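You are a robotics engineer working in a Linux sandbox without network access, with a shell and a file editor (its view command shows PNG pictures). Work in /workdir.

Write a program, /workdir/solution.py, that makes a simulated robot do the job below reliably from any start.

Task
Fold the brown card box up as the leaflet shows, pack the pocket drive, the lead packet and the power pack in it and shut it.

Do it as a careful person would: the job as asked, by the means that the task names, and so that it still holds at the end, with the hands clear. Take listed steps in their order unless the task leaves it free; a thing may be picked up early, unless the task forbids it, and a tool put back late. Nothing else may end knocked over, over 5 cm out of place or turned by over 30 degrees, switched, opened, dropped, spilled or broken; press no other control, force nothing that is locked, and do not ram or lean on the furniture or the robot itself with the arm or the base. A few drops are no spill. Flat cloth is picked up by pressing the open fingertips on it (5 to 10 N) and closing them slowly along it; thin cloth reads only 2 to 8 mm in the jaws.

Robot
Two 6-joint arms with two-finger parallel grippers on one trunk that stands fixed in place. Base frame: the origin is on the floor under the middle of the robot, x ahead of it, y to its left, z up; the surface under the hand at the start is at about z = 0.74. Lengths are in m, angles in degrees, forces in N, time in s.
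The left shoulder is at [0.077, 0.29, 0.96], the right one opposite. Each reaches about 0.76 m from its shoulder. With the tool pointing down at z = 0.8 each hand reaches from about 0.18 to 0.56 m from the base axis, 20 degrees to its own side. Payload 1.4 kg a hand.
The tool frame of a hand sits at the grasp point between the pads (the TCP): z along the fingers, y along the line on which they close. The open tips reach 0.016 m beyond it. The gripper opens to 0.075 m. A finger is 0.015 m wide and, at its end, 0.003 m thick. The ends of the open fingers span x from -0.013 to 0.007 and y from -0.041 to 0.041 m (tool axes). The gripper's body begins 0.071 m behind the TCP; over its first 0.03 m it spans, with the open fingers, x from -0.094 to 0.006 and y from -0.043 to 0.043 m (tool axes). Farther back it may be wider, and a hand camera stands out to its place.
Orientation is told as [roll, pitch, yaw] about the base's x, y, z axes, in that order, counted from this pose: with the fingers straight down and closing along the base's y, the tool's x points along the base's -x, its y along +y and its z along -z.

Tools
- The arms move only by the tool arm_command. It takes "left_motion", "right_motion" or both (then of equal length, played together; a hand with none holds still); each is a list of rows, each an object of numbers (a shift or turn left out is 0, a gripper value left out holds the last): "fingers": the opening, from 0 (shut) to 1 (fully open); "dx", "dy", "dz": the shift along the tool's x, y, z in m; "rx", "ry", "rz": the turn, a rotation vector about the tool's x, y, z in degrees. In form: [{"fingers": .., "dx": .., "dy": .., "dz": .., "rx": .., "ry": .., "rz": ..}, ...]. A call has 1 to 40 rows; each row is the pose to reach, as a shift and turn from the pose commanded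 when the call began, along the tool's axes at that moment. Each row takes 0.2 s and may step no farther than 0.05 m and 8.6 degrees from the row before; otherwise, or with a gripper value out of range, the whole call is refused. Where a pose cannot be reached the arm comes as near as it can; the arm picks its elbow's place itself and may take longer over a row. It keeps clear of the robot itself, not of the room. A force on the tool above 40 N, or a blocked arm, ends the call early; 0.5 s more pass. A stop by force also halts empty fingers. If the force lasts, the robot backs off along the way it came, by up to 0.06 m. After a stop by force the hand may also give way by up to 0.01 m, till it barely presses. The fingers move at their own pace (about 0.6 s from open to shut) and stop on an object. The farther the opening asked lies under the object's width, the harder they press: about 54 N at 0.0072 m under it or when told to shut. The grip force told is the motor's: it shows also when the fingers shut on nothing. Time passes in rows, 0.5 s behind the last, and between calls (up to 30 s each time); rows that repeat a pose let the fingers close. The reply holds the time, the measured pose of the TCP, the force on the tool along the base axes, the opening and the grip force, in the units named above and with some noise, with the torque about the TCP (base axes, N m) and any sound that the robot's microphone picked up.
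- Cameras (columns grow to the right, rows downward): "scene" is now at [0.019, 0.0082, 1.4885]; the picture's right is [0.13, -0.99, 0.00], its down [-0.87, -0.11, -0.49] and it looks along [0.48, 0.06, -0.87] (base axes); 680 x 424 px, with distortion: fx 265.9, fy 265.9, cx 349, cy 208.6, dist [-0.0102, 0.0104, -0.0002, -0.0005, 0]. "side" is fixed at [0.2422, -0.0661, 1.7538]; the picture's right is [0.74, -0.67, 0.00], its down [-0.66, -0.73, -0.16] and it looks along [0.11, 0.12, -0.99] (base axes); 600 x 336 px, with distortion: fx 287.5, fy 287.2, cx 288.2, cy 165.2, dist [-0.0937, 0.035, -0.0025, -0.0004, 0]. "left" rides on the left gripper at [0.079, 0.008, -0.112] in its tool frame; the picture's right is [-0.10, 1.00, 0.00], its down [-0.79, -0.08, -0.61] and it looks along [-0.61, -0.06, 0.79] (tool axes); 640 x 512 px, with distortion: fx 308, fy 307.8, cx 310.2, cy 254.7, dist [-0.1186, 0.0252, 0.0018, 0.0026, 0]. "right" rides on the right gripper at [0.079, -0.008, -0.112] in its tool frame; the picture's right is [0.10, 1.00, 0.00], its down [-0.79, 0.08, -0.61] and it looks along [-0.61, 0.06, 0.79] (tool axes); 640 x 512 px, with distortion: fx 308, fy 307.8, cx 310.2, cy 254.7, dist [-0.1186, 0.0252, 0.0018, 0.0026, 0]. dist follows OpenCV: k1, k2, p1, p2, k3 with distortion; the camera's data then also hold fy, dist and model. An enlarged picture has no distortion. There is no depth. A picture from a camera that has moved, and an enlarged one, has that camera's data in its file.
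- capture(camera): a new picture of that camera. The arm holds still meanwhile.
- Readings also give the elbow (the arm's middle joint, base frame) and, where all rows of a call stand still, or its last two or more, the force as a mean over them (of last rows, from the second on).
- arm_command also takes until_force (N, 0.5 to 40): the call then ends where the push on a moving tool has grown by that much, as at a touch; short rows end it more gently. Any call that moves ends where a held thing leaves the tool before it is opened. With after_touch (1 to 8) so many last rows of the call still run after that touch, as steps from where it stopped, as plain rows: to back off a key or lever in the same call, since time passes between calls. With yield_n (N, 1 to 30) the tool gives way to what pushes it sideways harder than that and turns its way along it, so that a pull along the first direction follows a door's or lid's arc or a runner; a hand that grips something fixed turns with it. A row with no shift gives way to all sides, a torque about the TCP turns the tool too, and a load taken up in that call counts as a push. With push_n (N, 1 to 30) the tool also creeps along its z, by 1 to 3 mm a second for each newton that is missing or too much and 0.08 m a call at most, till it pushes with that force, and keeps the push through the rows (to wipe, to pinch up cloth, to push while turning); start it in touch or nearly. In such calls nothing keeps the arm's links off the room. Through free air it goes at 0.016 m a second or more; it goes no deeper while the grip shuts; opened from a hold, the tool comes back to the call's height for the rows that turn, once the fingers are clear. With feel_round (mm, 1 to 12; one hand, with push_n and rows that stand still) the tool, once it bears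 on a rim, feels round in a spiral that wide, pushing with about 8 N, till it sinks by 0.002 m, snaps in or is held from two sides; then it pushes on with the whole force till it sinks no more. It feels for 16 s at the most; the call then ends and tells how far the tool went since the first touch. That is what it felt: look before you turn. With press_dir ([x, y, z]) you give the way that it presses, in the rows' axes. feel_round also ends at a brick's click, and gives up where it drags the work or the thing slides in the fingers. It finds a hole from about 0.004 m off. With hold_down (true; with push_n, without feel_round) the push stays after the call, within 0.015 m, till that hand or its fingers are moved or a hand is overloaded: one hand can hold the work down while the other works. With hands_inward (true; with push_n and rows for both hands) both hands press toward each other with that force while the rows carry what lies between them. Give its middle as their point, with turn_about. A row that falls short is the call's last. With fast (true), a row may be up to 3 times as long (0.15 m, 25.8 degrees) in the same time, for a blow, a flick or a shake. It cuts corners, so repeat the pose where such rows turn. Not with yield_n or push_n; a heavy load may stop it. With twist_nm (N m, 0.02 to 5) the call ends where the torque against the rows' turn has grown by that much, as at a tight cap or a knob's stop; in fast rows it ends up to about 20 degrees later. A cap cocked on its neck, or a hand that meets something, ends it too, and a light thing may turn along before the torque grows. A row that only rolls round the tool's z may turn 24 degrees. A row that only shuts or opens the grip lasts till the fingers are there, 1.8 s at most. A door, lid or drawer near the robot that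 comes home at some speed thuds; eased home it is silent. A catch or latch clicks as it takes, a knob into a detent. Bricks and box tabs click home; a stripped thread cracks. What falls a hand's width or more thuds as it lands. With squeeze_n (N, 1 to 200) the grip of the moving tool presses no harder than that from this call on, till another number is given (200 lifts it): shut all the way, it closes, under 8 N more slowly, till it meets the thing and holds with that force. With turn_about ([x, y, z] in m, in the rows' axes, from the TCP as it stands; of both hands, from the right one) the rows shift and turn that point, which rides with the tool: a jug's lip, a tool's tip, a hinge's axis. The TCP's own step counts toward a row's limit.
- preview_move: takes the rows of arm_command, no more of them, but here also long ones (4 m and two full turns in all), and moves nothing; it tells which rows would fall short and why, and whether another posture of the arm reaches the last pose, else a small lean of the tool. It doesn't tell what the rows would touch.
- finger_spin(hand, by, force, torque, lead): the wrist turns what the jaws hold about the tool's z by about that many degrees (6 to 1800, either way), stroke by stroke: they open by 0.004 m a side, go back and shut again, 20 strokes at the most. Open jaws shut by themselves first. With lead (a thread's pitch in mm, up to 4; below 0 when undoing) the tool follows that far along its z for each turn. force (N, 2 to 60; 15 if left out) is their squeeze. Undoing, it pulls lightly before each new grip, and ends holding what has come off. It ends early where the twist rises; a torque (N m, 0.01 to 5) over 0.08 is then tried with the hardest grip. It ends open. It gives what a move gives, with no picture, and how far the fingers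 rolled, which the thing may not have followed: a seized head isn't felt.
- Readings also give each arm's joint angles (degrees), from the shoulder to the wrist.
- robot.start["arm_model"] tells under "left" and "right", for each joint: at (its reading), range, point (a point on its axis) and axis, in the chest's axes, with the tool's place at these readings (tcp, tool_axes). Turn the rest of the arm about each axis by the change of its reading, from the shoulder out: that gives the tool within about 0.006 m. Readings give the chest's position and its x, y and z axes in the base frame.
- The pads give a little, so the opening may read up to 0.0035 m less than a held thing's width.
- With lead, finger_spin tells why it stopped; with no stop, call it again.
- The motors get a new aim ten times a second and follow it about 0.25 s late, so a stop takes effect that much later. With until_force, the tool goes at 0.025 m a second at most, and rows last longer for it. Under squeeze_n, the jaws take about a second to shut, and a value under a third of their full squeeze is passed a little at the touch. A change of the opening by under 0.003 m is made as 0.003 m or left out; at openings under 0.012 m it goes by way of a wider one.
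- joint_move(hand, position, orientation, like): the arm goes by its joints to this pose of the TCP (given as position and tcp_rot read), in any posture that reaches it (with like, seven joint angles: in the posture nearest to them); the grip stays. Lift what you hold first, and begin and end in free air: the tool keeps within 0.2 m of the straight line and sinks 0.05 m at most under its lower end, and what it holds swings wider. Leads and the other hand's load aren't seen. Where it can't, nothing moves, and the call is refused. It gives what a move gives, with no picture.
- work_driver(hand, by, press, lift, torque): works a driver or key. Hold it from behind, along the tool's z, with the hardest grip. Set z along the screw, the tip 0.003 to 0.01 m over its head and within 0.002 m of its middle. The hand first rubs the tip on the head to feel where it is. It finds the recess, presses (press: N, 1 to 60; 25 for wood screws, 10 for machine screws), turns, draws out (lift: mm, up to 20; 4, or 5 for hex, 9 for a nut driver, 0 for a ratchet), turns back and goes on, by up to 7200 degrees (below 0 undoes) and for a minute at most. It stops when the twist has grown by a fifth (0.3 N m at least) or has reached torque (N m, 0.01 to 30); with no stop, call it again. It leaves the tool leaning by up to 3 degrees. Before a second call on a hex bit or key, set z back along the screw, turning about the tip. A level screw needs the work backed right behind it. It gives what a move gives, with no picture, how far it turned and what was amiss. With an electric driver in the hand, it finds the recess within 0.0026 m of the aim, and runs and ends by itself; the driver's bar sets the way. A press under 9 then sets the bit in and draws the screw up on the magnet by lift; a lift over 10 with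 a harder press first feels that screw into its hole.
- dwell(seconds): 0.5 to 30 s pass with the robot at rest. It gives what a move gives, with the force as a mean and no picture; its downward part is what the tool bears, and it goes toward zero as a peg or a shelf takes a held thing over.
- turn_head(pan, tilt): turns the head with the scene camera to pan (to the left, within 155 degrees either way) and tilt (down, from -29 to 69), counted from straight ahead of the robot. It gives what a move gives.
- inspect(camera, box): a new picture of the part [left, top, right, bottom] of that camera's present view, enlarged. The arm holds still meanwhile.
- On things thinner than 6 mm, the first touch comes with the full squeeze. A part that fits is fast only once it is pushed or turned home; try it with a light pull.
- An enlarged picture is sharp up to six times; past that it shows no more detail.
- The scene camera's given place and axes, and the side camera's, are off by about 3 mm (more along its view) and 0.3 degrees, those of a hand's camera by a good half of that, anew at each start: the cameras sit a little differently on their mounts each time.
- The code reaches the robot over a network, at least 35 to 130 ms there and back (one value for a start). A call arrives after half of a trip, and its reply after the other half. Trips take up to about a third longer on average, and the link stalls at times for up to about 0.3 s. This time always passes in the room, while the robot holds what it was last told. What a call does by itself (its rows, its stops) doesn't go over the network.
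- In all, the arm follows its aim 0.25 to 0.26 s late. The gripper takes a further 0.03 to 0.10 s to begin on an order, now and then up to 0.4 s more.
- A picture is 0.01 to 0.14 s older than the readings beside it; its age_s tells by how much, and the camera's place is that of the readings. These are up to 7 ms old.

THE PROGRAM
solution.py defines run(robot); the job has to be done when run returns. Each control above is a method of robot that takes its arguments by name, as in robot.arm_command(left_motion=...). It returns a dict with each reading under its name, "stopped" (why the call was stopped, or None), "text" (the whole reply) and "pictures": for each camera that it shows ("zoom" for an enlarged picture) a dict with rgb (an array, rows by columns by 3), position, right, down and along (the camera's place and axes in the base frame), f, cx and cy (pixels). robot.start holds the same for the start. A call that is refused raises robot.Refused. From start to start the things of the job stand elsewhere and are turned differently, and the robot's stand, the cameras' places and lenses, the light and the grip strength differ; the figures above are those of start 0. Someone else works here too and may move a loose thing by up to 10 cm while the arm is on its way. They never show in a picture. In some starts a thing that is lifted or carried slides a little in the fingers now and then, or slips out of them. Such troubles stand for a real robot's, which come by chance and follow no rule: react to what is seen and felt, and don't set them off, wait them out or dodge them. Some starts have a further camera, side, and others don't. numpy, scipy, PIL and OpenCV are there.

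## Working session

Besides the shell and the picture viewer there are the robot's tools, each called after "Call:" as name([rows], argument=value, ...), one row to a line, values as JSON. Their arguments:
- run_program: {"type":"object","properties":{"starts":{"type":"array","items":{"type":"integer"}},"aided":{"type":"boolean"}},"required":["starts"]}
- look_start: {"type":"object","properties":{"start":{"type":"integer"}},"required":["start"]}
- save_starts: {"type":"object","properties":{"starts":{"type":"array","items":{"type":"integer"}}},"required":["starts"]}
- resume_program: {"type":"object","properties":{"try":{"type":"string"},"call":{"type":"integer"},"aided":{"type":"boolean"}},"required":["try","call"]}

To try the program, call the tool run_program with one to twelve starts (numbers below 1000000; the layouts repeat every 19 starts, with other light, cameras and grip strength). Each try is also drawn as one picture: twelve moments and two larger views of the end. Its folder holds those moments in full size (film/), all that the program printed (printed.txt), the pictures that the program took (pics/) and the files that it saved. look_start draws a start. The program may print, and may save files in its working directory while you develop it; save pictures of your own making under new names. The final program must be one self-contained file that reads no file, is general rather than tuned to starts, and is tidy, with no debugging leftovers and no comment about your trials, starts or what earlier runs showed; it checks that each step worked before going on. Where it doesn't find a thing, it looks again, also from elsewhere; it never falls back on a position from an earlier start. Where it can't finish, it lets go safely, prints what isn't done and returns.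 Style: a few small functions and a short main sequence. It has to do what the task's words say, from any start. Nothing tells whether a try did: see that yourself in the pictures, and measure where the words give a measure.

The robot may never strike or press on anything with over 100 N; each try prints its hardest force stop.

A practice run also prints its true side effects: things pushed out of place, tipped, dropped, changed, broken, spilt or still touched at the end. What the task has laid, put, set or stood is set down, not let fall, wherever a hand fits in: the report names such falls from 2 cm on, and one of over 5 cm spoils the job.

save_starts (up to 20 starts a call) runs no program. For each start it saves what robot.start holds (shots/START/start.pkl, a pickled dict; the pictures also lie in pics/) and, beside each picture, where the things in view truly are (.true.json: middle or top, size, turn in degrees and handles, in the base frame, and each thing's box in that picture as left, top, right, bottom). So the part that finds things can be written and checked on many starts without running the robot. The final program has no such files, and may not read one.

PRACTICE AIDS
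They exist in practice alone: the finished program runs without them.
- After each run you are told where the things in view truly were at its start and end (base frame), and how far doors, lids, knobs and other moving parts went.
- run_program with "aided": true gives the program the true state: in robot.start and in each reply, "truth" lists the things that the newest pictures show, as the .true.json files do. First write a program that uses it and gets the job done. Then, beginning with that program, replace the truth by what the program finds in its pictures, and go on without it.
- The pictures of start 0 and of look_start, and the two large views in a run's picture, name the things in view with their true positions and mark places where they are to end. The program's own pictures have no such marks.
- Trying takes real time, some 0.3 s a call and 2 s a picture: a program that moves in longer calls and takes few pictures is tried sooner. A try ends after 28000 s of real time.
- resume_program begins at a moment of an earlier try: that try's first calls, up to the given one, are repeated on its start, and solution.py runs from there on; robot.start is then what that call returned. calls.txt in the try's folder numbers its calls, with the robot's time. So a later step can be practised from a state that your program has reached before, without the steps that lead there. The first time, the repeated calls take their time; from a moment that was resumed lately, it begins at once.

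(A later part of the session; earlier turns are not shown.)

Call:
run_program(starts=[38,40,41,42,43,44,45,46], aided=true)

```text
start 38: the program ran to its end; ended at 539 s after 228 calls; force stops 0; side effects: kit box front is still touched; kit box inner is still touched; kit box left dust is still touched; kit box left side is still touched; picture: runs/068_start38/film.png
truly, at the start (base frame, m): brown card box middle [0.368, 0.021, 0.741], turned -106.0 degrees; pocket drive middle [0.368, -0.213, 0.748], turned 147.0 degrees; brown card box inside top [0.37, 0.02, 0.743], turned -106.0 degrees; lead packet middle [0.513, -0.221, 0.751], turned 63.0 degrees; power pack middle [0.315, 0.229, 0.753], turned -51.0 degrees; brown card box left front ear middle [0.307, 0.161, 0.741], turned to -0.0 degrees (shut 90.0, open 0.0); brown card box front wall middle [0.276, 0.047, 0.741], turned to -0.0 degrees (shut 90.0, open 0.0); brown card box wall top middle [0.252, 0.054, 0.741], turned to -0.0 degrees (shut 90.0, open 0.0); brown card box inner wall middle [0.229, 0.061, 0.741], turned to 0.0 degrees (shut 90.0, open 0.0); brown card box left side middle [0.401, 0.134, 0.741], turned to 0.0 degrees (shut 90.0, open 0.0); brown card box left back ear middle [0.492, 0.108, 0.741], turned to 0.0 degrees (shut 90.0, open 0.0); brown card box right front ear middle [0.242, -0.065, 0.741], turned to -0.0 degrees (shut 90.0, open 0.0); brown card box back wall middle [0.46, -0.006, 0.741], turned to -0.0 degrees (shut 90.0, open 0.0); brown card box right side middle [0.336, -0.093, 0.741], turned to 0.0 degrees (shut 90.0, open 0.0); blue usb lead middle [0.405, 0.315, 0.743]; blue usb plug middle [0.25, 0.328, 0.744], turned -90.0 degrees
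truly, at the end (base frame, m): brown card box middle [0.234, -0.248, 0.995], turned 59.0 degrees; pocket drive middle [0.451, -0.245, 0.748], turned -179.0 degrees; brown card box inside top [0.232, -0.248, 0.996], turned 59.0 degrees; lead packet middle [0.568, -0.245, 0.751], turned 0.0 degrees; power pack middle [0.295, 0.248, 0.753], turned 0.0 degrees; brown card box front wall middle [0.291, -0.298, 1.008], turned to 90.0 degrees (shut 90.0, open 0.0); brown card box inner wall middle [0.284, -0.297, 1.01], turned to 110.7 degrees (shut 90.0, open 0.0); brown card box right front ear middle [0.312, -0.257, 1.061], turned to 89.6 degrees (shut 90.0, open 0.0); brown card box wall top middle [0.28, -0.311, 1.023], turned to 69.4 degrees (shut 90.0, open 0.0); brown card box right side middle [0.26, -0.206, 1.082], turned to 88.1 degrees (shut 90.0, open 0.0); brown card box left front ear middle [0.264, -0.338, 0.956], turned to 89.6 degrees (shut 90.0, open 0.0); brown card box left side middle [0.193, -0.317, 0.937], turned to 88.1 degrees (shut 90.0, open 0.0); brown card box right back ear middle [0.189, -0.184, 1.065], turned to 86.1 degrees (shut 90.0, open 0.0); brown card box back wall middle [0.151, -0.2, 0.996], turned to 0.2 degrees (shut 90.0, open 0.0); brown card box left back ear middle [0.14, -0.269, 0.957], turned to 90.8 degrees (shut 90.0, open 0.0); brown card box lid middle [0.073, -0.155, 0.998], turned to -0.0 degrees (shut 90.0, open 0.0)
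truly, parts that move: brown card box left front ear turns from 90 (shut) to 0 (open) degrees: -0 at the start, -0 to 155.3 on the way, 89.6 at the end; brown card box front wall turns from 90 (shut) to 0 (open) degrees: -0 at the start, -0 to 90.3 on the way, 90 at the end; brown card box wall top turns from 90 (shut) to 0 (open) degrees: -0 at the start, -0 to 86 on the way, 69.4 at the end; brown card box inner wall turns from 90 (shut) to 0 (open) degrees: 0 at the start, 0 to 110.7 on the way, 110.7 at the end; brown card box left side turns from 90 (shut) to 0 (open) degrees: 0 at the start, -5.5 to 92.2 on the way, 88.1 at the end; brown card box left back ear turns from 90 (shut) to 0 (open) degrees: 0 at the start, -0.1 to 160.3 on the way, 90.8 at the end; brown card box right front ear turns from 90 (shut) to 0 (open) degrees: -0 at the start, -23.9 to 137.7 on the way, 89.6 at the end; brown card box back wall turns from 90 (shut) to 0 (open) degrees: -0 at the start, -1 to 13.7 on the way, 0.2 at the end
RESULT False ['fold the back wall'] clicks 0 ['the box is not in view']

start 40: the program ran to its end; ended at 826 s after 358 calls; force stops 0; side effects: none; picture: runs/068_start40/film.png
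truly, at the start (base frame, m): brown card box middle [0.31, -0.031, 0.741], turned -88.0 degrees; pocket drive middle [0.456, -0.272, 0.748], turned -26.0 degrees; brown card box inside top [0.312, -0.031, 0.743], turned -88.0 degrees; lead packet middle [0.261, -0.271, 0.751], turned -156.0 degrees; power pack middle [0.306, 0.197, 0.753], turned 28.0 degrees; brown card box left side middle [0.307, 0.087, 0.741], turned to 0.0 degrees (shut 90.0, open 0.0); brown card box right side middle [0.314, -0.149, 0.741], turned to 0.0 degrees (shut 90.0, open 0.0); brown card box left front ear middle [0.209, 0.084, 0.741], turned to -0.0 degrees (shut 90.0, open 0.0); brown card box front wall middle [0.214, -0.034, 0.741], turned to -0.0 degrees (shut 90.0, open 0.0); brown card box wall top middle [0.19, -0.034, 0.741], turned to -0.0 degrees (shut 90.0, open 0.0); brown card box right back ear middle [0.409, -0.146, 0.741], turned to 0.0 degrees (shut 90.0, open 0.0); brown card box inner wall middle [0.165, -0.035, 0.741], turned to 0.0 degrees (shut 90.0, open 0.0); brown card box right front ear middle [0.216, -0.152, 0.741], turned to -0.0 degrees (shut 90.0, open 0.0); brown card box left back ear middle [0.402, 0.09, 0.741], turned to 0.0 degrees (shut 90.0, open 0.0); brown card box back wall middle [0.406, -0.028, 0.741], turned to -0.0 degrees (shut 90.0, open 0.0); brown card box right lid wing middle [0.502, -0.134, 0.741], turned to 0.0 degrees (shut 90.0, open 0.0)
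truly, at the end (base frame, m): brown card box middle [0.385, -0.045, 0.741], turned -41.0 degrees; pocket drive middle [0.429, -0.07, 0.751], turned 50.0 degrees; brown card box inside top [0.386, -0.043, 0.743], turned -41.0 degrees; lead packet middle [0.351, 0.001, 0.754], turned -131.0 degrees; power pack middle [0.384, -0.036, 0.756], turned 50.0 degrees; blue usb lead middle [0.355, 0.265, 0.743]; red usb lead middle [0.355, 0.307, 0.743]; blue usb plug middle [0.2, 0.278, 0.744], turned -90.0 degrees; brown card box wall top middle [0.338, -0.098, 0.785], turned to 81.8 degrees (shut 90.0, open 0.0); red usb plug middle [0.2, 0.32, 0.744], turned -90.0 degrees; brown card box right front ear middle [0.391, -0.144, 0.763], turned to 89.5 degrees (shut 90.0, open 0.0); brown card box lid flap middle [0.344, -0.092, 0.779], turned to 89.4 degrees (shut 90.0, open 0.0); usb hub middle [0.273, 0.45, 0.764], turned -90.0 degrees; brown card box front wall middle [0.336, -0.101, 0.763], turned to 89.4 degrees (shut 90.0, open 0.0); brown card box inner wall middle [0.341, -0.095, 0.764], turned to 97.2 degrees (shut 90.0, open 0.0); drive bank middle [0.412, 0.45, 0.785], turned -90.0 degrees
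truly, parts that move: brown card box left side turns from 90 (shut) to 0 (open) degrees: 0 at the start, -9.7 to 92.2 on the way, 89.3 at the end; brown card box right side turns from 90 (shut) to 0 (open) degrees: 0 at the start, 0 to 145.8 on the way, 89.8 at the end; brown card box left front ear turns from 90 (shut) to 0 (open) degrees: -0 at the start, -0 to 153.9 on the way, 89.8 at the end; brown card box front wall turns from 90 (shut) to 0 (open) degrees: -0 at the start, -0 to 90.5 on the way, 89.4 at the end; brown card box wall top turns from 90 (shut) to 0 (open) degrees: -0 at the start, -1.5 to 84.8 on the way, 81.8 at the end; brown card box right back ear turns from 90 (shut) to 0 (open) degrees: 0 at the start, -27.2 to 149.7 on the way, 90.1 at the end; brown card box inner wall turns from 90 (shut) to 0 (open) degrees: 0 at the start, 0 to 110.3 on the way, 97.2 at the end; brown card box right front ear turns from 90 (shut) to 0 (open) degrees: -0 at the start, -27.2 to 135.3 on the way, 89.5 at the end
RESULT True  clicks 1 []

start 41: the program ran to its end; ended at 855 s after 375 calls; force stops 0; side effects: none; picture: runs/068_start41/film.png
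truly, at the start (base frame, m): brown card box middle [0.48, -0.101, 0.741], turned -102.0 degrees; pocket drive middle [0.373, -0.311, 0.748], turned -56.0 degrees; brown card box inside top [0.481, -0.101, 0.743], turned -102.0 degrees; lead packet middle [0.541, -0.316, 0.751], turned -178.0 degrees; power pack middle [0.539, 0.113, 0.753], turned -101.0 degrees; brown card box right front ear middle [0.359, -0.195, 0.741], turned to -0.0 degrees (shut 90.0, open 0.0); brown card box right side middle [0.455, -0.216, 0.741], turned to 0.0 degrees (shut 90.0, open 0.0); brown card box inner wall middle [0.338, -0.07, 0.741], turned to 0.0 degrees (shut 90.0, open 0.0); brown card box left front ear middle [0.409, 0.035, 0.741], turned to -0.0 degrees (shut 90.0, open 0.0); brown card box wall top middle [0.362, -0.075, 0.741], turned to -0.0 degrees (shut 90.0, open 0.0); brown card box front wall middle [0.386, -0.08, 0.741], turned to -0.0 degrees (shut 90.0, open 0.0); blue usb plug middle [0.35, 0.228, 0.744], turned -90.0 degrees; brown card box right back ear middle [0.548, -0.236, 0.741], turned to 0.0 degrees (shut 90.0, open 0.0); red usb plug middle [0.35, 0.27, 0.744], turned -90.0 degrees; brown card box left side middle [0.505, 0.015, 0.741], turned to 0.0 degrees (shut 90.0, open 0.0); brown card box back wall middle [0.573, -0.121, 0.741], turned to -0.0 degrees (shut 90.0, open 0.0)
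truly, at the end (base frame, m): brown card box middle [0.39, -0.102, 0.741], turned -42.0 degrees; pocket drive middle [0.434, -0.128, 0.751], turned 48.0 degrees; brown card box inside top [0.391, -0.1, 0.743], turned -42.0 degrees; lead packet middle [0.356, -0.052, 0.754], turned -133.0 degrees; power pack middle [0.387, -0.094, 0.756], turned -133.0 degrees; brown card box wall top middle [0.342, -0.154, 0.785], turned to 83.0 degrees (shut 90.0, open 0.0); red usb plug middle [0.35, 0.27, 0.744], turned -90.0 degrees; brown card box right front ear middle [0.394, -0.201, 0.763], turned to 89.5 degrees (shut 90.0, open 0.0); blue usb plug middle [0.35, 0.228, 0.744], turned -90.0 degrees; brown card box front wall middle [0.34, -0.156, 0.763], turned to 89.4 degrees (shut 90.0, open 0.0); brown card box inner wall middle [0.345, -0.151, 0.764], turned to 96.0 degrees (shut 90.0, open 0.0); brown card box left lid wing middle [0.425, 0.073, 0.827], turned to 88.2 degrees (shut 90.0, open 0.0); usb hub middle [0.423, 0.4, 0.764], turned -90.0 degrees; brown card box left front ear middle [0.291, -0.107, 0.764], turned to 89.5 degrees (shut 90.0, open 0.0); brown card box right side middle [0.462, -0.167, 0.763], turned to 89.8 degrees (shut 90.0, open 0.0); red usb lead middle [0.505, 0.257, 0.743]
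truly, parts that move: brown card box right front ear turns from 90 (shut) to 0 (open) degrees: -0 at the start, -13.4 to 134.6 on the way, 89.5 at the end; brown card box right side turns from 90 (shut) to 0 (open) degrees: 0 at the start, 0 to 140.8 on the way, 89.8 at the end; brown card box inner wall turns from 90 (shut) to 0 (open) degrees: 0 at the start, 0 to 109.9 on the way, 96 at the end; brown card box left front ear turns from 90 (shut) to 0 (open) degrees: -0 at the start, -0 to 153.4 on the way, 89.5 at the end; brown card box wall top turns from 90 (shut) to 0 (open) degrees: -0 at the start, -0 to 96.4 on the way, 83 at the end; brown card box front wall turns from 90 (shut) to 0 (open) degrees: -0 at the start, -0 to 90.1 on the way, 89.4 at the end; brown card box right back ear turns from 90 (shut) to 0 (open) degrees: 0 at the start, -13.4 to 149.7 on the way, 86.5 at the end; brown card box left side turns from 90 (shut) to 0 (open) degrees: 0 at the start, -12 to 92.2 on the way, 88.7 at the end
RESULT False ['fold the right wing'] clicks 1 ['the pocket drive is not in the fingers', 'the pocket drive has moved', 'the pocket drive is not in the fingers', 'the power pack is not in view']

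start 42: the program ran to its end; ended at 918 s after 411 calls; force stops 0; side effects: none; picture: runs/068_start42/film.png
truly, at the start (base frame, m): brown card box middle [0.384, -0.019, 0.741], turned -116.0 degrees; pocket drive middle [0.323, -0.254, 0.748], turned 142.0 degrees; brown card box inside top [0.386, -0.02, 0.743], turned -116.0 degrees; lead packet middle [0.544, -0.293, 0.751], turned 152.0 degrees; power pack middle [0.31, 0.201, 0.753], turned 44.0 degrees; brown card box wall top middle [0.276, 0.035, 0.741], turned to -0.0 degrees (shut 90.0, open 0.0); brown card box inner wall middle [0.254, 0.045, 0.741], turned to 0.0 degrees (shut 90.0, open 0.0); brown card box front wall middle [0.298, 0.024, 0.741], turned to -0.0 degrees (shut 90.0, open 0.0); brown card box left front ear middle [0.349, 0.13, 0.741], turned to -0.0 degrees (shut 90.0, open 0.0); brown card box right side middle [0.332, -0.125, 0.741], turned to 0.0 degrees (shut 90.0, open 0.0); brown card box right front ear middle [0.244, -0.081, 0.741], turned to -0.0 degrees (shut 90.0, open 0.0); brown card box left side middle [0.436, 0.087, 0.741], turned to 0.0 degrees (shut 90.0, open 0.0); brown card box right back ear middle [0.417, -0.167, 0.741], turned to 0.0 degrees (shut 90.0, open 0.0); brown card box back wall middle [0.47, -0.061, 0.741], turned to -0.0 degrees (shut 90.0, open 0.0); blue usb plug middle [0.25, 0.278, 0.744], turned -90.0 degrees; brown card box left back ear middle [0.522, 0.045, 0.741], turned to 0.0 degrees (shut 90.0, open 0.0)
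truly, at the end (base frame, m): brown card box middle [0.383, -0.049, 0.741], turned -42.0 degrees; pocket drive middle [0.427, -0.076, 0.751], turned -132.0 degrees; brown card box inside top [0.384, -0.048, 0.743], turned -42.0 degrees; lead packet middle [0.349, -0.002, 0.754], turned -132.0 degrees; power pack middle [0.382, -0.039, 0.756], turned 50.0 degrees; blue usb plug middle [0.25, 0.278, 0.744], turned -90.0 degrees; red usb plug middle [0.25, 0.32, 0.744], turned -90.0 degrees; blue usb lead middle [0.405, 0.265, 0.743]; brown card box wall top middle [0.336, -0.102, 0.785], turned to 86.5 degrees (shut 90.0, open 0.0); red usb lead middle [0.405, 0.307, 0.743]; brown card box right front ear middle [0.388, -0.148, 0.763], turned to 89.5 degrees (shut 90.0, open 0.0); usb hub middle [0.323, 0.45, 0.764], turned -90.0 degrees; brown card box lid flap middle [0.341, -0.096, 0.772], turned to 87.9 degrees (shut 90.0, open 0.0); brown card box front wall middle [0.334, -0.104, 0.763], turned to 89.3 degrees (shut 90.0, open 0.0); brown card box inner wall middle [0.338, -0.099, 0.764], turned to 92.5 degrees (shut 90.0, open 0.0); drive bank middle [0.462, 0.45, 0.785], turned -90.0 degrees
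truly, parts that move: brown card box wall top turns from 90 (shut) to 0 (open) degrees: -0 at the start, -0 to 97.9 on the way, 86.5 at the end; brown card box inner wall turns from 90 (shut) to 0 (open) degrees: 0 at the start, 0 to 109.8 on the way, 92.5 at the end; brown card box front wall turns from 90 (shut) to 0 (open) degrees: -0 at the start, -0 to 90.2 on the way, 89.3 at the end; brown card box left front ear turns from 90 (shut) to 0 (open) degrees: -0 at the start, -0 to 156 on the way, 89.5 at the end; brown card box right side turns from 90 (shut) to 0 (open) degrees: 0 at the start, 0 to 143.7 on the way, 89.4 at the end; brown card box right front ear turns from 90 (shut) to 0 (open) degrees: -0 at the start, -21.3 to 134.5 on the way, 89.5 at the end; brown card box left side turns from 90 (shut) to 0 (open) degrees: 0 at the start, -11.2 to 92.3 on the way, 89.3 at the end; brown card box right back ear turns from 90 (shut) to 0 (open) degrees: 0 at the start, -21.3 to 150.2 on the way, 90.1 at the end
RESULT True  clicks 1 ['the pocket drive is not in the fingers', 'a hand was stopped: row 2 (row 2: the arm would meet the othe']

start 43: the program ran to its end; ended at 868 s after 388 calls; force stops 0; side effects: none; picture: runs/068_start43/film.png
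truly, at the start (base frame, m): brown card box middle [0.39, -0.028, 0.741], turned -98.0 degrees; pocket drive middle [0.297, -0.254, 0.748], turned 151.0 degrees; brown card box inside top [0.392, -0.028, 0.743], turned -98.0 degrees; lead packet middle [0.495, -0.249, 0.751], turned 161.0 degrees; power pack middle [0.561, 0.122, 0.753], turned 55.0 degrees; usb hub middle [0.323, 0.45, 0.764], turned -90.0 degrees; red usb plug middle [0.25, 0.32, 0.744], turned -90.0 degrees; drive bank middle [0.462, 0.45, 0.785], turned -90.0 degrees; blue usb plug middle [0.25, 0.278, 0.744], turned -90.0 degrees; brown card box right front ear middle [0.277, -0.131, 0.741], turned to -0.0 degrees (shut 90.0, open 0.0); red usb lead middle [0.405, 0.307, 0.743]; brown card box right side middle [0.373, -0.145, 0.741], turned to 0.0 degrees (shut 90.0, open 0.0); blue usb lead middle [0.405, 0.265, 0.743]; brown card box front wall middle [0.296, -0.014, 0.741], turned to -0.0 degrees (shut 90.0, open 0.0); brown card box wall top middle [0.271, -0.011, 0.741], turned to -0.0 degrees (shut 90.0, open 0.0); brown card box inner wall middle [0.247, -0.007, 0.741], turned to 0.0 degrees (shut 90.0, open 0.0)
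truly, at the end (base frame, m): brown card box middle [0.386, -0.047, 0.741], turned -42.0 degrees; pocket drive middle [0.428, -0.071, 0.751], turned -132.0 degrees; brown card box inside top [0.388, -0.046, 0.743], turned -42.0 degrees; lead packet middle [0.354, 0.002, 0.754], turned -134.0 degrees; power pack middle [0.385, -0.04, 0.756], turned 48.0 degrees; blue usb plug middle [0.25, 0.278, 0.744], turned -90.0 degrees; red usb plug middle [0.25, 0.32, 0.744], turned -90.0 degrees; brown card box wall top middle [0.339, -0.1, 0.785], turned to 84.3 degrees (shut 90.0, open 0.0); blue usb lead middle [0.405, 0.265, 0.743]; red usb lead middle [0.405, 0.307, 0.743]; brown card box right front ear middle [0.391, -0.146, 0.763], turned to 89.5 degrees (shut 90.0, open 0.0); usb hub middle [0.323, 0.45, 0.764], turned -90.0 degrees; brown card box lid flap middle [0.345, -0.094, 0.77], turned to 87.4 degrees (shut 90.0, open 0.0); brown card box front wall middle [0.337, -0.103, 0.763], turned to 89.3 degrees (shut 90.0, open 0.0); brown card box inner wall middle [0.342, -0.097, 0.764], turned to 94.7 degrees (shut 90.0, open 0.0); brown card box left front ear middle [0.287, -0.054, 0.763], turned to 89.5 degrees (shut 90.0, open 0.0)
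truly, parts that move: brown card box right front ear turns from 90 (shut) to 0 (open) degrees: -0 at the start, -21.8 to 133.7 on the way, 89.5 at the end; brown card box right side turns from 90 (shut) to 0 (open) degrees: 0 at the start, 0 to 143.8 on the way, 90 at the end; brown card box front wall turns from 90 (shut) to 0 (open) degrees: -0 at the start, -0 to 90 on the way, 89.3 at the end; brown card box wall top turns from 90 (shut) to 0 (open) degrees: -0 at the start, -0 to 91 on the way, 84.3 at the end; brown card box inner wall turns from 90 (shut) to 0 (open) degrees: 0 at the start, 0 to 110.2 on the way, 94.7 at the end; brown card box left front ear turns from 90 (shut) to 0 (open) degrees: -0 at the start, -0 to 154.9 on the way, 89.5 at the end; brown card box right back ear turns from 90 (shut) to 0 (open) degrees: 0 at the start, -21.7 to 152.3 on the way, 90.1 at the end; brown card box left side turns from 90 (shut) to 0 (open) degrees: 0 at the start, -11.5 to 92.3 on the way, 89.3 at the end
RESULT True  clicks 1 ['the pocket drive has moved']

start 44: the program ran to its end; ended at 635 s after 263 calls; force stops 0; side effects: kit box front is still touched; kit box inner is still touched; picture: runs/068_start44/film.png
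truly, at the start (base frame, m): brown card box middle [0.307, 0.045, 0.741], turned -101.0 degrees; pocket drive middle [0.267, -0.172, 0.748], turned -70.0 degrees; brown card box inside top [0.308, 0.045, 0.743], turned -101.0 degrees; lead packet middle [0.569, -0.171, 0.751], turned 143.0 degrees; power pack middle [0.44, 0.293, 0.753], turned -90.0 degrees; brown card box left side middle [0.33, 0.161, 0.741], turned to 0.0 degrees (shut 90.0, open 0.0); brown card box left front ear middle [0.234, 0.18, 0.741], turned to -0.0 degrees (shut 90.0, open 0.0); brown card box left back ear middle [0.423, 0.142, 0.741], turned to 0.0 degrees (shut 90.0, open 0.0); brown card box front wall middle [0.213, 0.064, 0.741], turned to -0.0 degrees (shut 90.0, open 0.0); brown card box back wall middle [0.401, 0.027, 0.741], turned to -0.0 degrees (shut 90.0, open 0.0); brown card box wall top middle [0.188, 0.069, 0.741], turned to -0.0 degrees (shut 90.0, open 0.0); brown card box inner wall middle [0.164, 0.074, 0.741], turned to 0.0 degrees (shut 90.0, open 0.0); brown card box right side middle [0.284, -0.071, 0.741], turned to 0.0 degrees (shut 90.0, open 0.0); brown card box right back ear middle [0.377, -0.089, 0.741], turned to 0.0 degrees (shut 90.0, open 0.0); brown card box left lid wing middle [0.513, 0.115, 0.741], turned to 0.0 degrees (shut 90.0, open 0.0); brown card box lid middle [0.489, 0.009, 0.741], turned to 0.0 degrees (shut 90.0, open 0.0)
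truly, at the end (base frame, m): brown card box middle [0.369, -0.294, 1.009], turned -119.0 degrees; pocket drive middle [0.444, -0.195, 0.748], turned 0.0 degrees; brown card box inside top [0.37, -0.296, 1.011], turned -119.0 degrees; lead packet middle [0.565, -0.196, 0.751], turned 180.0 degrees; power pack middle [0.292, 0.296, 0.753], turned -179.0 degrees; brown card box inner wall middle [0.305, -0.27, 1.032], turned to 112.0 degrees (shut 90.0, open 0.0); brown card box front wall middle [0.3, -0.267, 1.03], turned to 90.1 degrees (shut 90.0, open 0.0); brown card box wall top middle [0.299, -0.276, 1.051], turned to 68.0 degrees (shut 90.0, open 0.0); brown card box right front ear middle [0.272, -0.325, 1.003], turned to 89.6 degrees (shut 90.0, open 0.0); brown card box left front ear middle [0.334, -0.212, 1.058], turned to 89.6 degrees (shut 90.0, open 0.0); brown card box right side middle [0.322, -0.38, 0.991], turned to 88.0 degrees (shut 90.0, open 0.0); brown card box left side middle [0.408, -0.223, 1.067], turned to 88.0 degrees (shut 90.0, open 0.0); brown card box right back ear middle [0.396, -0.395, 1.0], turned to 86.0 degrees (shut 90.0, open 0.0); brown card box back wall middle [0.453, -0.34, 1.008], turned to -0.8 degrees (shut 90.0, open 0.0); brown card box left back ear middle [0.465, -0.279, 1.057], turned to 75.7 degrees (shut 90.0, open 0.0); brown card box lid middle [0.533, -0.382, 1.005], turned to -0.5 degrees (shut 90.0, open 0.0)
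truly, parts that move: brown card box left side turns from 90 (shut) to 0 (open) degrees: 0 at the start, -6.6 to 92.2 on the way, 88 at the end; brown card box left front ear turns from 90 (shut) to 0 (open) degrees: -0 at the start, -0 to 154.3 on the way, 89.6 at the end; brown card box left back ear turns from 90 (shut) to 0 (open) degrees: 0 at the start, 0 to 158 on the way, 75.7 at the end; brown card box front wall turns from 90 (shut) to 0 (open) degrees: -0 at the start, -0 to 90.6 on the way, 90.1 at the end; brown card box back wall turns from 90 (shut) to 0 (open) degrees: -0 at the start, -2.4 to 12.2 on the way, -0.8 at the end; brown card box wall top turns from 90 (shut) to 0 (open) degrees: -0 at the start, -0 to 80.5 on the way, 68 at the end; brown card box inner wall turns from 90 (shut) to 0 (open) degrees: 0 at the start, 0 to 113.6 on the way, 112 at the end; brown card box right side turns from 90 (shut) to 0 (open) degrees: 0 at the start, 0 to 141.5 on the way, 88 at the end
RESULT False ['fold the back wall'] clicks 0 ['the pocket drive has moved', 'a hand was stopped: row 7 (row 7: the arm would meet the robo', 'the box is not in view']

start 45: the program ran to its end; ended at 856 s after 372 calls; force stops 0; side effects: none; picture: runs/068_start45/film.png
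truly, at the start (base frame, m): brown card box middle [0.429, -0.025, 0.741], turned -69.0 degrees; pocket drive middle [0.4, -0.261, 0.748], turned -93.0 degrees; brown card box inside top [0.431, -0.024, 0.743], turned -69.0 degrees; lead packet middle [0.604, -0.241, 0.751], turned -12.0 degrees; power pack middle [0.528, 0.193, 0.753], turned 78.0 degrees; usb hub middle [0.373, 0.45, 0.764], turned -90.0 degrees; brown card box right front ear middle [0.379, -0.17, 0.741], turned to -0.0 degrees (shut 90.0, open 0.0); drive bank middle [0.512, 0.45, 0.785], turned -90.0 degrees; brown card box inner wall middle [0.294, -0.076, 0.741], turned to 0.0 degrees (shut 90.0, open 0.0); brown card box wall top middle [0.316, -0.067, 0.741], turned to -0.0 degrees (shut 90.0, open 0.0); brown card box front wall middle [0.34, -0.059, 0.741], turned to -0.0 degrees (shut 90.0, open 0.0); brown card box right side middle [0.471, -0.135, 0.741], turned to 0.0 degrees (shut 90.0, open 0.0); red usb plug middle [0.3, 0.32, 0.744], turned -90.0 degrees; red usb lead middle [0.455, 0.307, 0.743]; blue usb plug middle [0.3, 0.278, 0.744], turned -90.0 degrees; brown card box right back ear middle [0.56, -0.101, 0.741], turned to 0.0 degrees (shut 90.0, open 0.0)
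truly, at the end (base frame, m): brown card box middle [0.384, -0.045, 0.741], turned -41.0 degrees; brown card box inside top [0.385, -0.044, 0.743], turned -41.0 degrees; lead packet middle [0.349, 0.0, 0.754], turned 48.0 degrees; power pack middle [0.384, -0.038, 0.756], turned 51.0 degrees; blue usb plug middle [0.3, 0.278, 0.744], turned -90.0 degrees; red usb plug middle [0.3, 0.32, 0.744], turned -90.0 degrees; brown card box wall top middle [0.337, -0.098, 0.785], turned to 84.4 degrees (shut 90.0, open 0.0); brown card box right front ear middle [0.39, -0.144, 0.763], turned to 89.5 degrees (shut 90.0, open 0.0); usb hub middle [0.373, 0.45, 0.764], turned -90.0 degrees; brown card box lid flap middle [0.343, -0.092, 0.771], turned to 87.6 degrees (shut 90.0, open 0.0); brown card box front wall middle [0.335, -0.101, 0.763], turned to 89.3 degrees (shut 90.0, open 0.0); brown card box inner wall middle [0.34, -0.095, 0.764], turned to 94.6 degrees (shut 90.0, open 0.0); blue usb lead middle [0.455, 0.265, 0.743]; red usb lead middle [0.455, 0.307, 0.743]; brown card box left front ear middle [0.285, -0.052, 0.763], turned to 89.5 degrees (shut 90.0, open 0.0); brown card box right lid wing middle [0.456, -0.103, 0.77], turned to 88.2 degrees (shut 90.0, open 0.0)
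truly, parts that move: brown card box right front ear turns from 90 (shut) to 0 (open) degrees: -0 at the start, -23.9 to 133.4 on the way, 89.5 at the end; brown card box inner wall turns from 90 (shut) to 0 (open) degrees: 0 at the start, 0 to 110.4 on the way, 94.6 at the end; brown card box wall top turns from 90 (shut) to 0 (open) degrees: -0 at the start, -0 to 98.1 on the way, 84.4 at the end; brown card box front wall turns from 90 (shut) to 0 (open) degrees: -0 at the start, -0 to 90 on the way, 89.3 at the end; brown card box right side turns from 90 (shut) to 0 (open) degrees: 0 at the start, 0 to 144.6 on the way, 89.7 at the end; brown card box right back ear turns from 90 (shut) to 0 (open) degrees: 0 at the start, -23.9 to 152.5 on the way, 90.1 at the end; brown card box left front ear turns from 90 (shut) to 0 (open) degrees: -0 at the start, -0 to 155.9 on the way, 89.5 at the end; brown card box left side turns from 90 (shut) to 0 (open) degrees: 0 at the start, -11.4 to 92.3 on the way, 89.5 at the end
RESULT True  clicks 1 ['the pocket drive has moved']

start 46: the program ran to its end; ended at 861 s after 383 calls; force stops 0; side effects: none; picture: runs/068_start46/film.png
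truly, at the start (base frame, m): brown card box middle [0.309, 0.044, 0.741], turned -100.0 degrees; pocket drive middle [0.259, -0.159, 0.748], turned 73.0 degrees; brown card box inside top [0.311, 0.044, 0.743], turned -100.0 degrees; lead packet middle [0.39, -0.148, 0.751], turned 44.0 degrees; power pack middle [0.381, 0.279, 0.753], turned 152.0 degrees; brown card box left side middle [0.329, 0.16, 0.741], turned to 0.0 degrees (shut 90.0, open 0.0); brown card box left front ear middle [0.233, 0.177, 0.741], turned to -0.0 degrees (shut 90.0, open 0.0); brown card box front wall middle [0.215, 0.06, 0.741], turned to -0.0 degrees (shut 90.0, open 0.0); brown card box left back ear middle [0.423, 0.144, 0.741], turned to 0.0 degrees (shut 90.0, open 0.0); brown card box right side middle [0.289, -0.073, 0.741], turned to 0.0 degrees (shut 90.0, open 0.0); brown card box wall top middle [0.19, 0.065, 0.741], turned to -0.0 degrees (shut 90.0, open 0.0); brown card box back wall middle [0.403, 0.028, 0.741], turned to -0.0 degrees (shut 90.0, open 0.0); brown card box right back ear middle [0.383, -0.089, 0.741], turned to -0.0 degrees (shut 90.0, open 0.0); brown card box inner wall middle [0.166, 0.069, 0.741], turned to 0.0 degrees (shut 90.0, open 0.0); brown card box right front ear middle [0.192, -0.056, 0.741], turned to -0.0 degrees (shut 90.0, open 0.0); brown card box left lid wing middle [0.514, 0.118, 0.741], turned to 0.0 degrees (shut 90.0, open 0.0)
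truly, at the end (base frame, m): brown card box middle [0.379, -0.017, 0.741], turned -42.0 degrees; pocket drive middle [0.428, -0.038, 0.751], turned 46.0 degrees; brown card box inside top [0.38, -0.015, 0.743], turned -42.0 degrees; lead packet middle [0.343, 0.031, 0.754], turned 46.0 degrees; power pack middle [0.235, 0.304, 0.753], turned 180.0 degrees; brown card box left lid wing middle [0.414, 0.158, 0.827], turned to 89.0 degrees (shut 90.0, open 0.0); brown card box lid flap middle [0.518, 0.136, 0.873], turned to 74.8 degrees (shut 90.0, open 0.0); blue usb lead middle [0.355, 0.365, 0.743]; blue usb plug middle [0.2, 0.378, 0.744], turned -90.0 degrees; red usb lead middle [0.355, 0.407, 0.743]; brown card box right front ear middle [0.383, -0.116, 0.763], turned to 89.5 degrees (shut 90.0, open 0.0); brown card box wall top middle [0.331, -0.069, 0.785], turned to 86.6 degrees (shut 90.0, open 0.0); red usb plug middle [0.2, 0.42, 0.744], turned -90.0 degrees; brown card box lid middle [0.487, 0.102, 0.813], turned to -0.2 degrees (shut 90.0, open 0.0); brown card box left back ear middle [0.372, 0.084, 0.763], turned to 92.3 degrees (shut 90.0, open 0.0); brown card box front wall middle [0.329, -0.071, 0.763], turned to 89.3 degrees (shut 90.0, open 0.0)
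truly, parts that move: brown card box left side turns from 90 (shut) to 0 (open) degrees: 0 at the start, -7.5 to 92.1 on the way, 88.9 at the end; brown card box left front ear turns from 90 (shut) to 0 (open) degrees: -0 at the start, -0 to 154.8 on the way, 89.5 at the end; brown card box front wall turns from 90 (shut) to 0 (open) degrees: -0 at the start, -0 to 90 on the way, 89.3 at the end; brown card box left back ear turns from 90 (shut) to 0 (open) degrees: 0 at the start, 0 to 160.4 on the way, 92.3 at the end; brown card box right side turns from 90 (shut) to 0 (open) degrees: 0 at the start, 0 to 145.1 on the way, 90.1 at the end; brown card box wall top turns from 90 (shut) to 0 (open) degrees: -0 at the start, -0 to 97.9 on the way, 86.6 at the end; brown card box back wall turns from 90 (shut) to 0 (open) degrees: -0 at the start, -1 to 90.6 on the way, 39.7 at the end; brown card box right back ear turns from 90 (shut) to 0 (open) degrees: -0 at the start, -25.2 to 152.2 on the way, 88.1 at the end
RESULT False ['pack the power pack'] clicks 1 ['the power pack has moved', 'the power pack has moved', 'the power pack has moved', 'the power pack has moved', 'the power pack has moved', 'the power pack is not in the box']
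```

```bash
cd /workdir; ls runs/068_start40/film; for s in 38 44; do echo == $s; grep -v "thing\|look\|grip" runs/068_start$s/log.txt | tail -22 | cut -c1-190; done
```

```text
00_0s.png
01_32s.png
02_59s.png
03_101s.png
04_136s.png
05_184s.png
06_234s.png
07_309s.png
08_396s.png
09_556s.png
10_694s.png
11_826s.png
== 38
146 STEP left front ear fold_ear 0 t=328
  plan l lfe 22 up 0,0 cam -58,-82 tip -117,129,15 | up 4,-17 cam -97,-26 tip 0,0,2
155 SEEN 0.92 lbe=92 lfe=91 ls=38 rbe=86 rfe=80 rs=82 at [387.3  11.4] -14.9
155 STEP front wall crease_front 0 t=354
bring 1 [385. -16.] 53.0
  plan l lbe 1 up -4,2 cam -21,98 tip 46,106,32 | False
160 SEEN 0.93 lbe=93 lfe=92 ls=39 rbe=87 rfe=78 rs=80 at [385.1 -13.3] 52.5
  plan l lbe 37 up -13,65 cam 15,76 tip 62,90,58 | up -37,-7 cam -79,55 tip -87,0,3
169 SEEN 0.87 fw=23 lbe=94 lfe=90 ls=39 rbe=88 rfe=77 rs=80 at [387.7 -11.7] 53.4
169 STEP wall top crease_top 0 t=397
  plan r iw 35 up -69,-12 cam -1,99 tip -148,-45,4 | up 0,0 cam -84,55 tip -87,0,2
178 SEEN 0.91 fw=17 iw=6 lbe=92 lfe=91 ls=39 rbe=88 rfe=77 rs=79 wt=24 at [388.  -11.2] 53.8 TRUE iw=1 wt=35
178 STEP inner wall roll_front 0 t=425
  plan r fw 13 up -22,-9 cam 0,100 tip -144,-28,44 | False
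  plan l lbe 16 up 0,41 cam 0,91 tip 71,85,32 | False
  plan l fw 45 up 17,49 cam -98,9 tip -67,85,47 | False
rolled 8.8 0
rolled 15.6 0
rolled 15.0 0
rolled 15.0 0
poor 0.00
Setback: the box is not in view
== 44
  plan r iw 48 up -50,-15 cam 33,88 tip -152,-60,4 | up 14,10 cam -57,82 tip -87,0,2
189 SEEN 0.86 fw=15 iw=6 lbe=89 lfe=89 ls=44 rbe=88 rfe=75 rs=78 wt=24 at [363.6   7.4] 55.9 TRUE iw=1 wt=31
189 STEP inner wall roll_front 0 t=457
  plan r fw 12 up -22,-9 cam 0,100 tip -144,-28,44 | False
  plan l lbe 16 up 0,34 cam 0,94 tip 71,83,31 | False
  plan l fw 45 up 17,49 cam -98,9 tip -67,85,47 | False
rolled 8.4 0
stop row 7 (row 7: the arm would meet the robot's body; short by 0.005 m and 1.0 degrees) [[0.2, -1.2, 0.9], [-0.6, -0.3, -0.1]]
Setback: a hand was stopped: row 7 (row 7: the arm would meet the robot's body; short by 0.005 m and 1.0 degrees)
stop row 16 (row 16: the arm would meet the robot's body; short by 0.012 m and 0.0 degrees) [[-0.8, 0.7, -1.6], [-0.2, 0.9, -1.0]]
stop row 16 (row 16: the arm would meet the robot's body; short by 0.01 m and 0.0 degrees) [[4.7, -1.4, -1.4], [-1.4, -0.2, -0.9]]
215 SEEN 0.76 fw=47 iw=48 lbe=91 lfe=91 ls=56 rbe=90 rfe=79 rs=82 wt=44 at [372.4   7.5] 57.0 TRUE iw=59 wt=40 fw=50
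215 STEP inner wall roll_front 1 t=523
  plan r fw 10 up -57,-14 cam 0,-98 tip -59,-31,53 | False
  plan l lbe 39 up 14,4 cam -31,95 tip 69,79,28 | False
  plan l fw 39 up 17,34 cam -98,6 tip -67,85,46 | False
rolled 9.1 0
rolled 14.9 0
rolled 14.5 0
rolled 14.4 0
poor 0.01
Setback: the box is not in view
```

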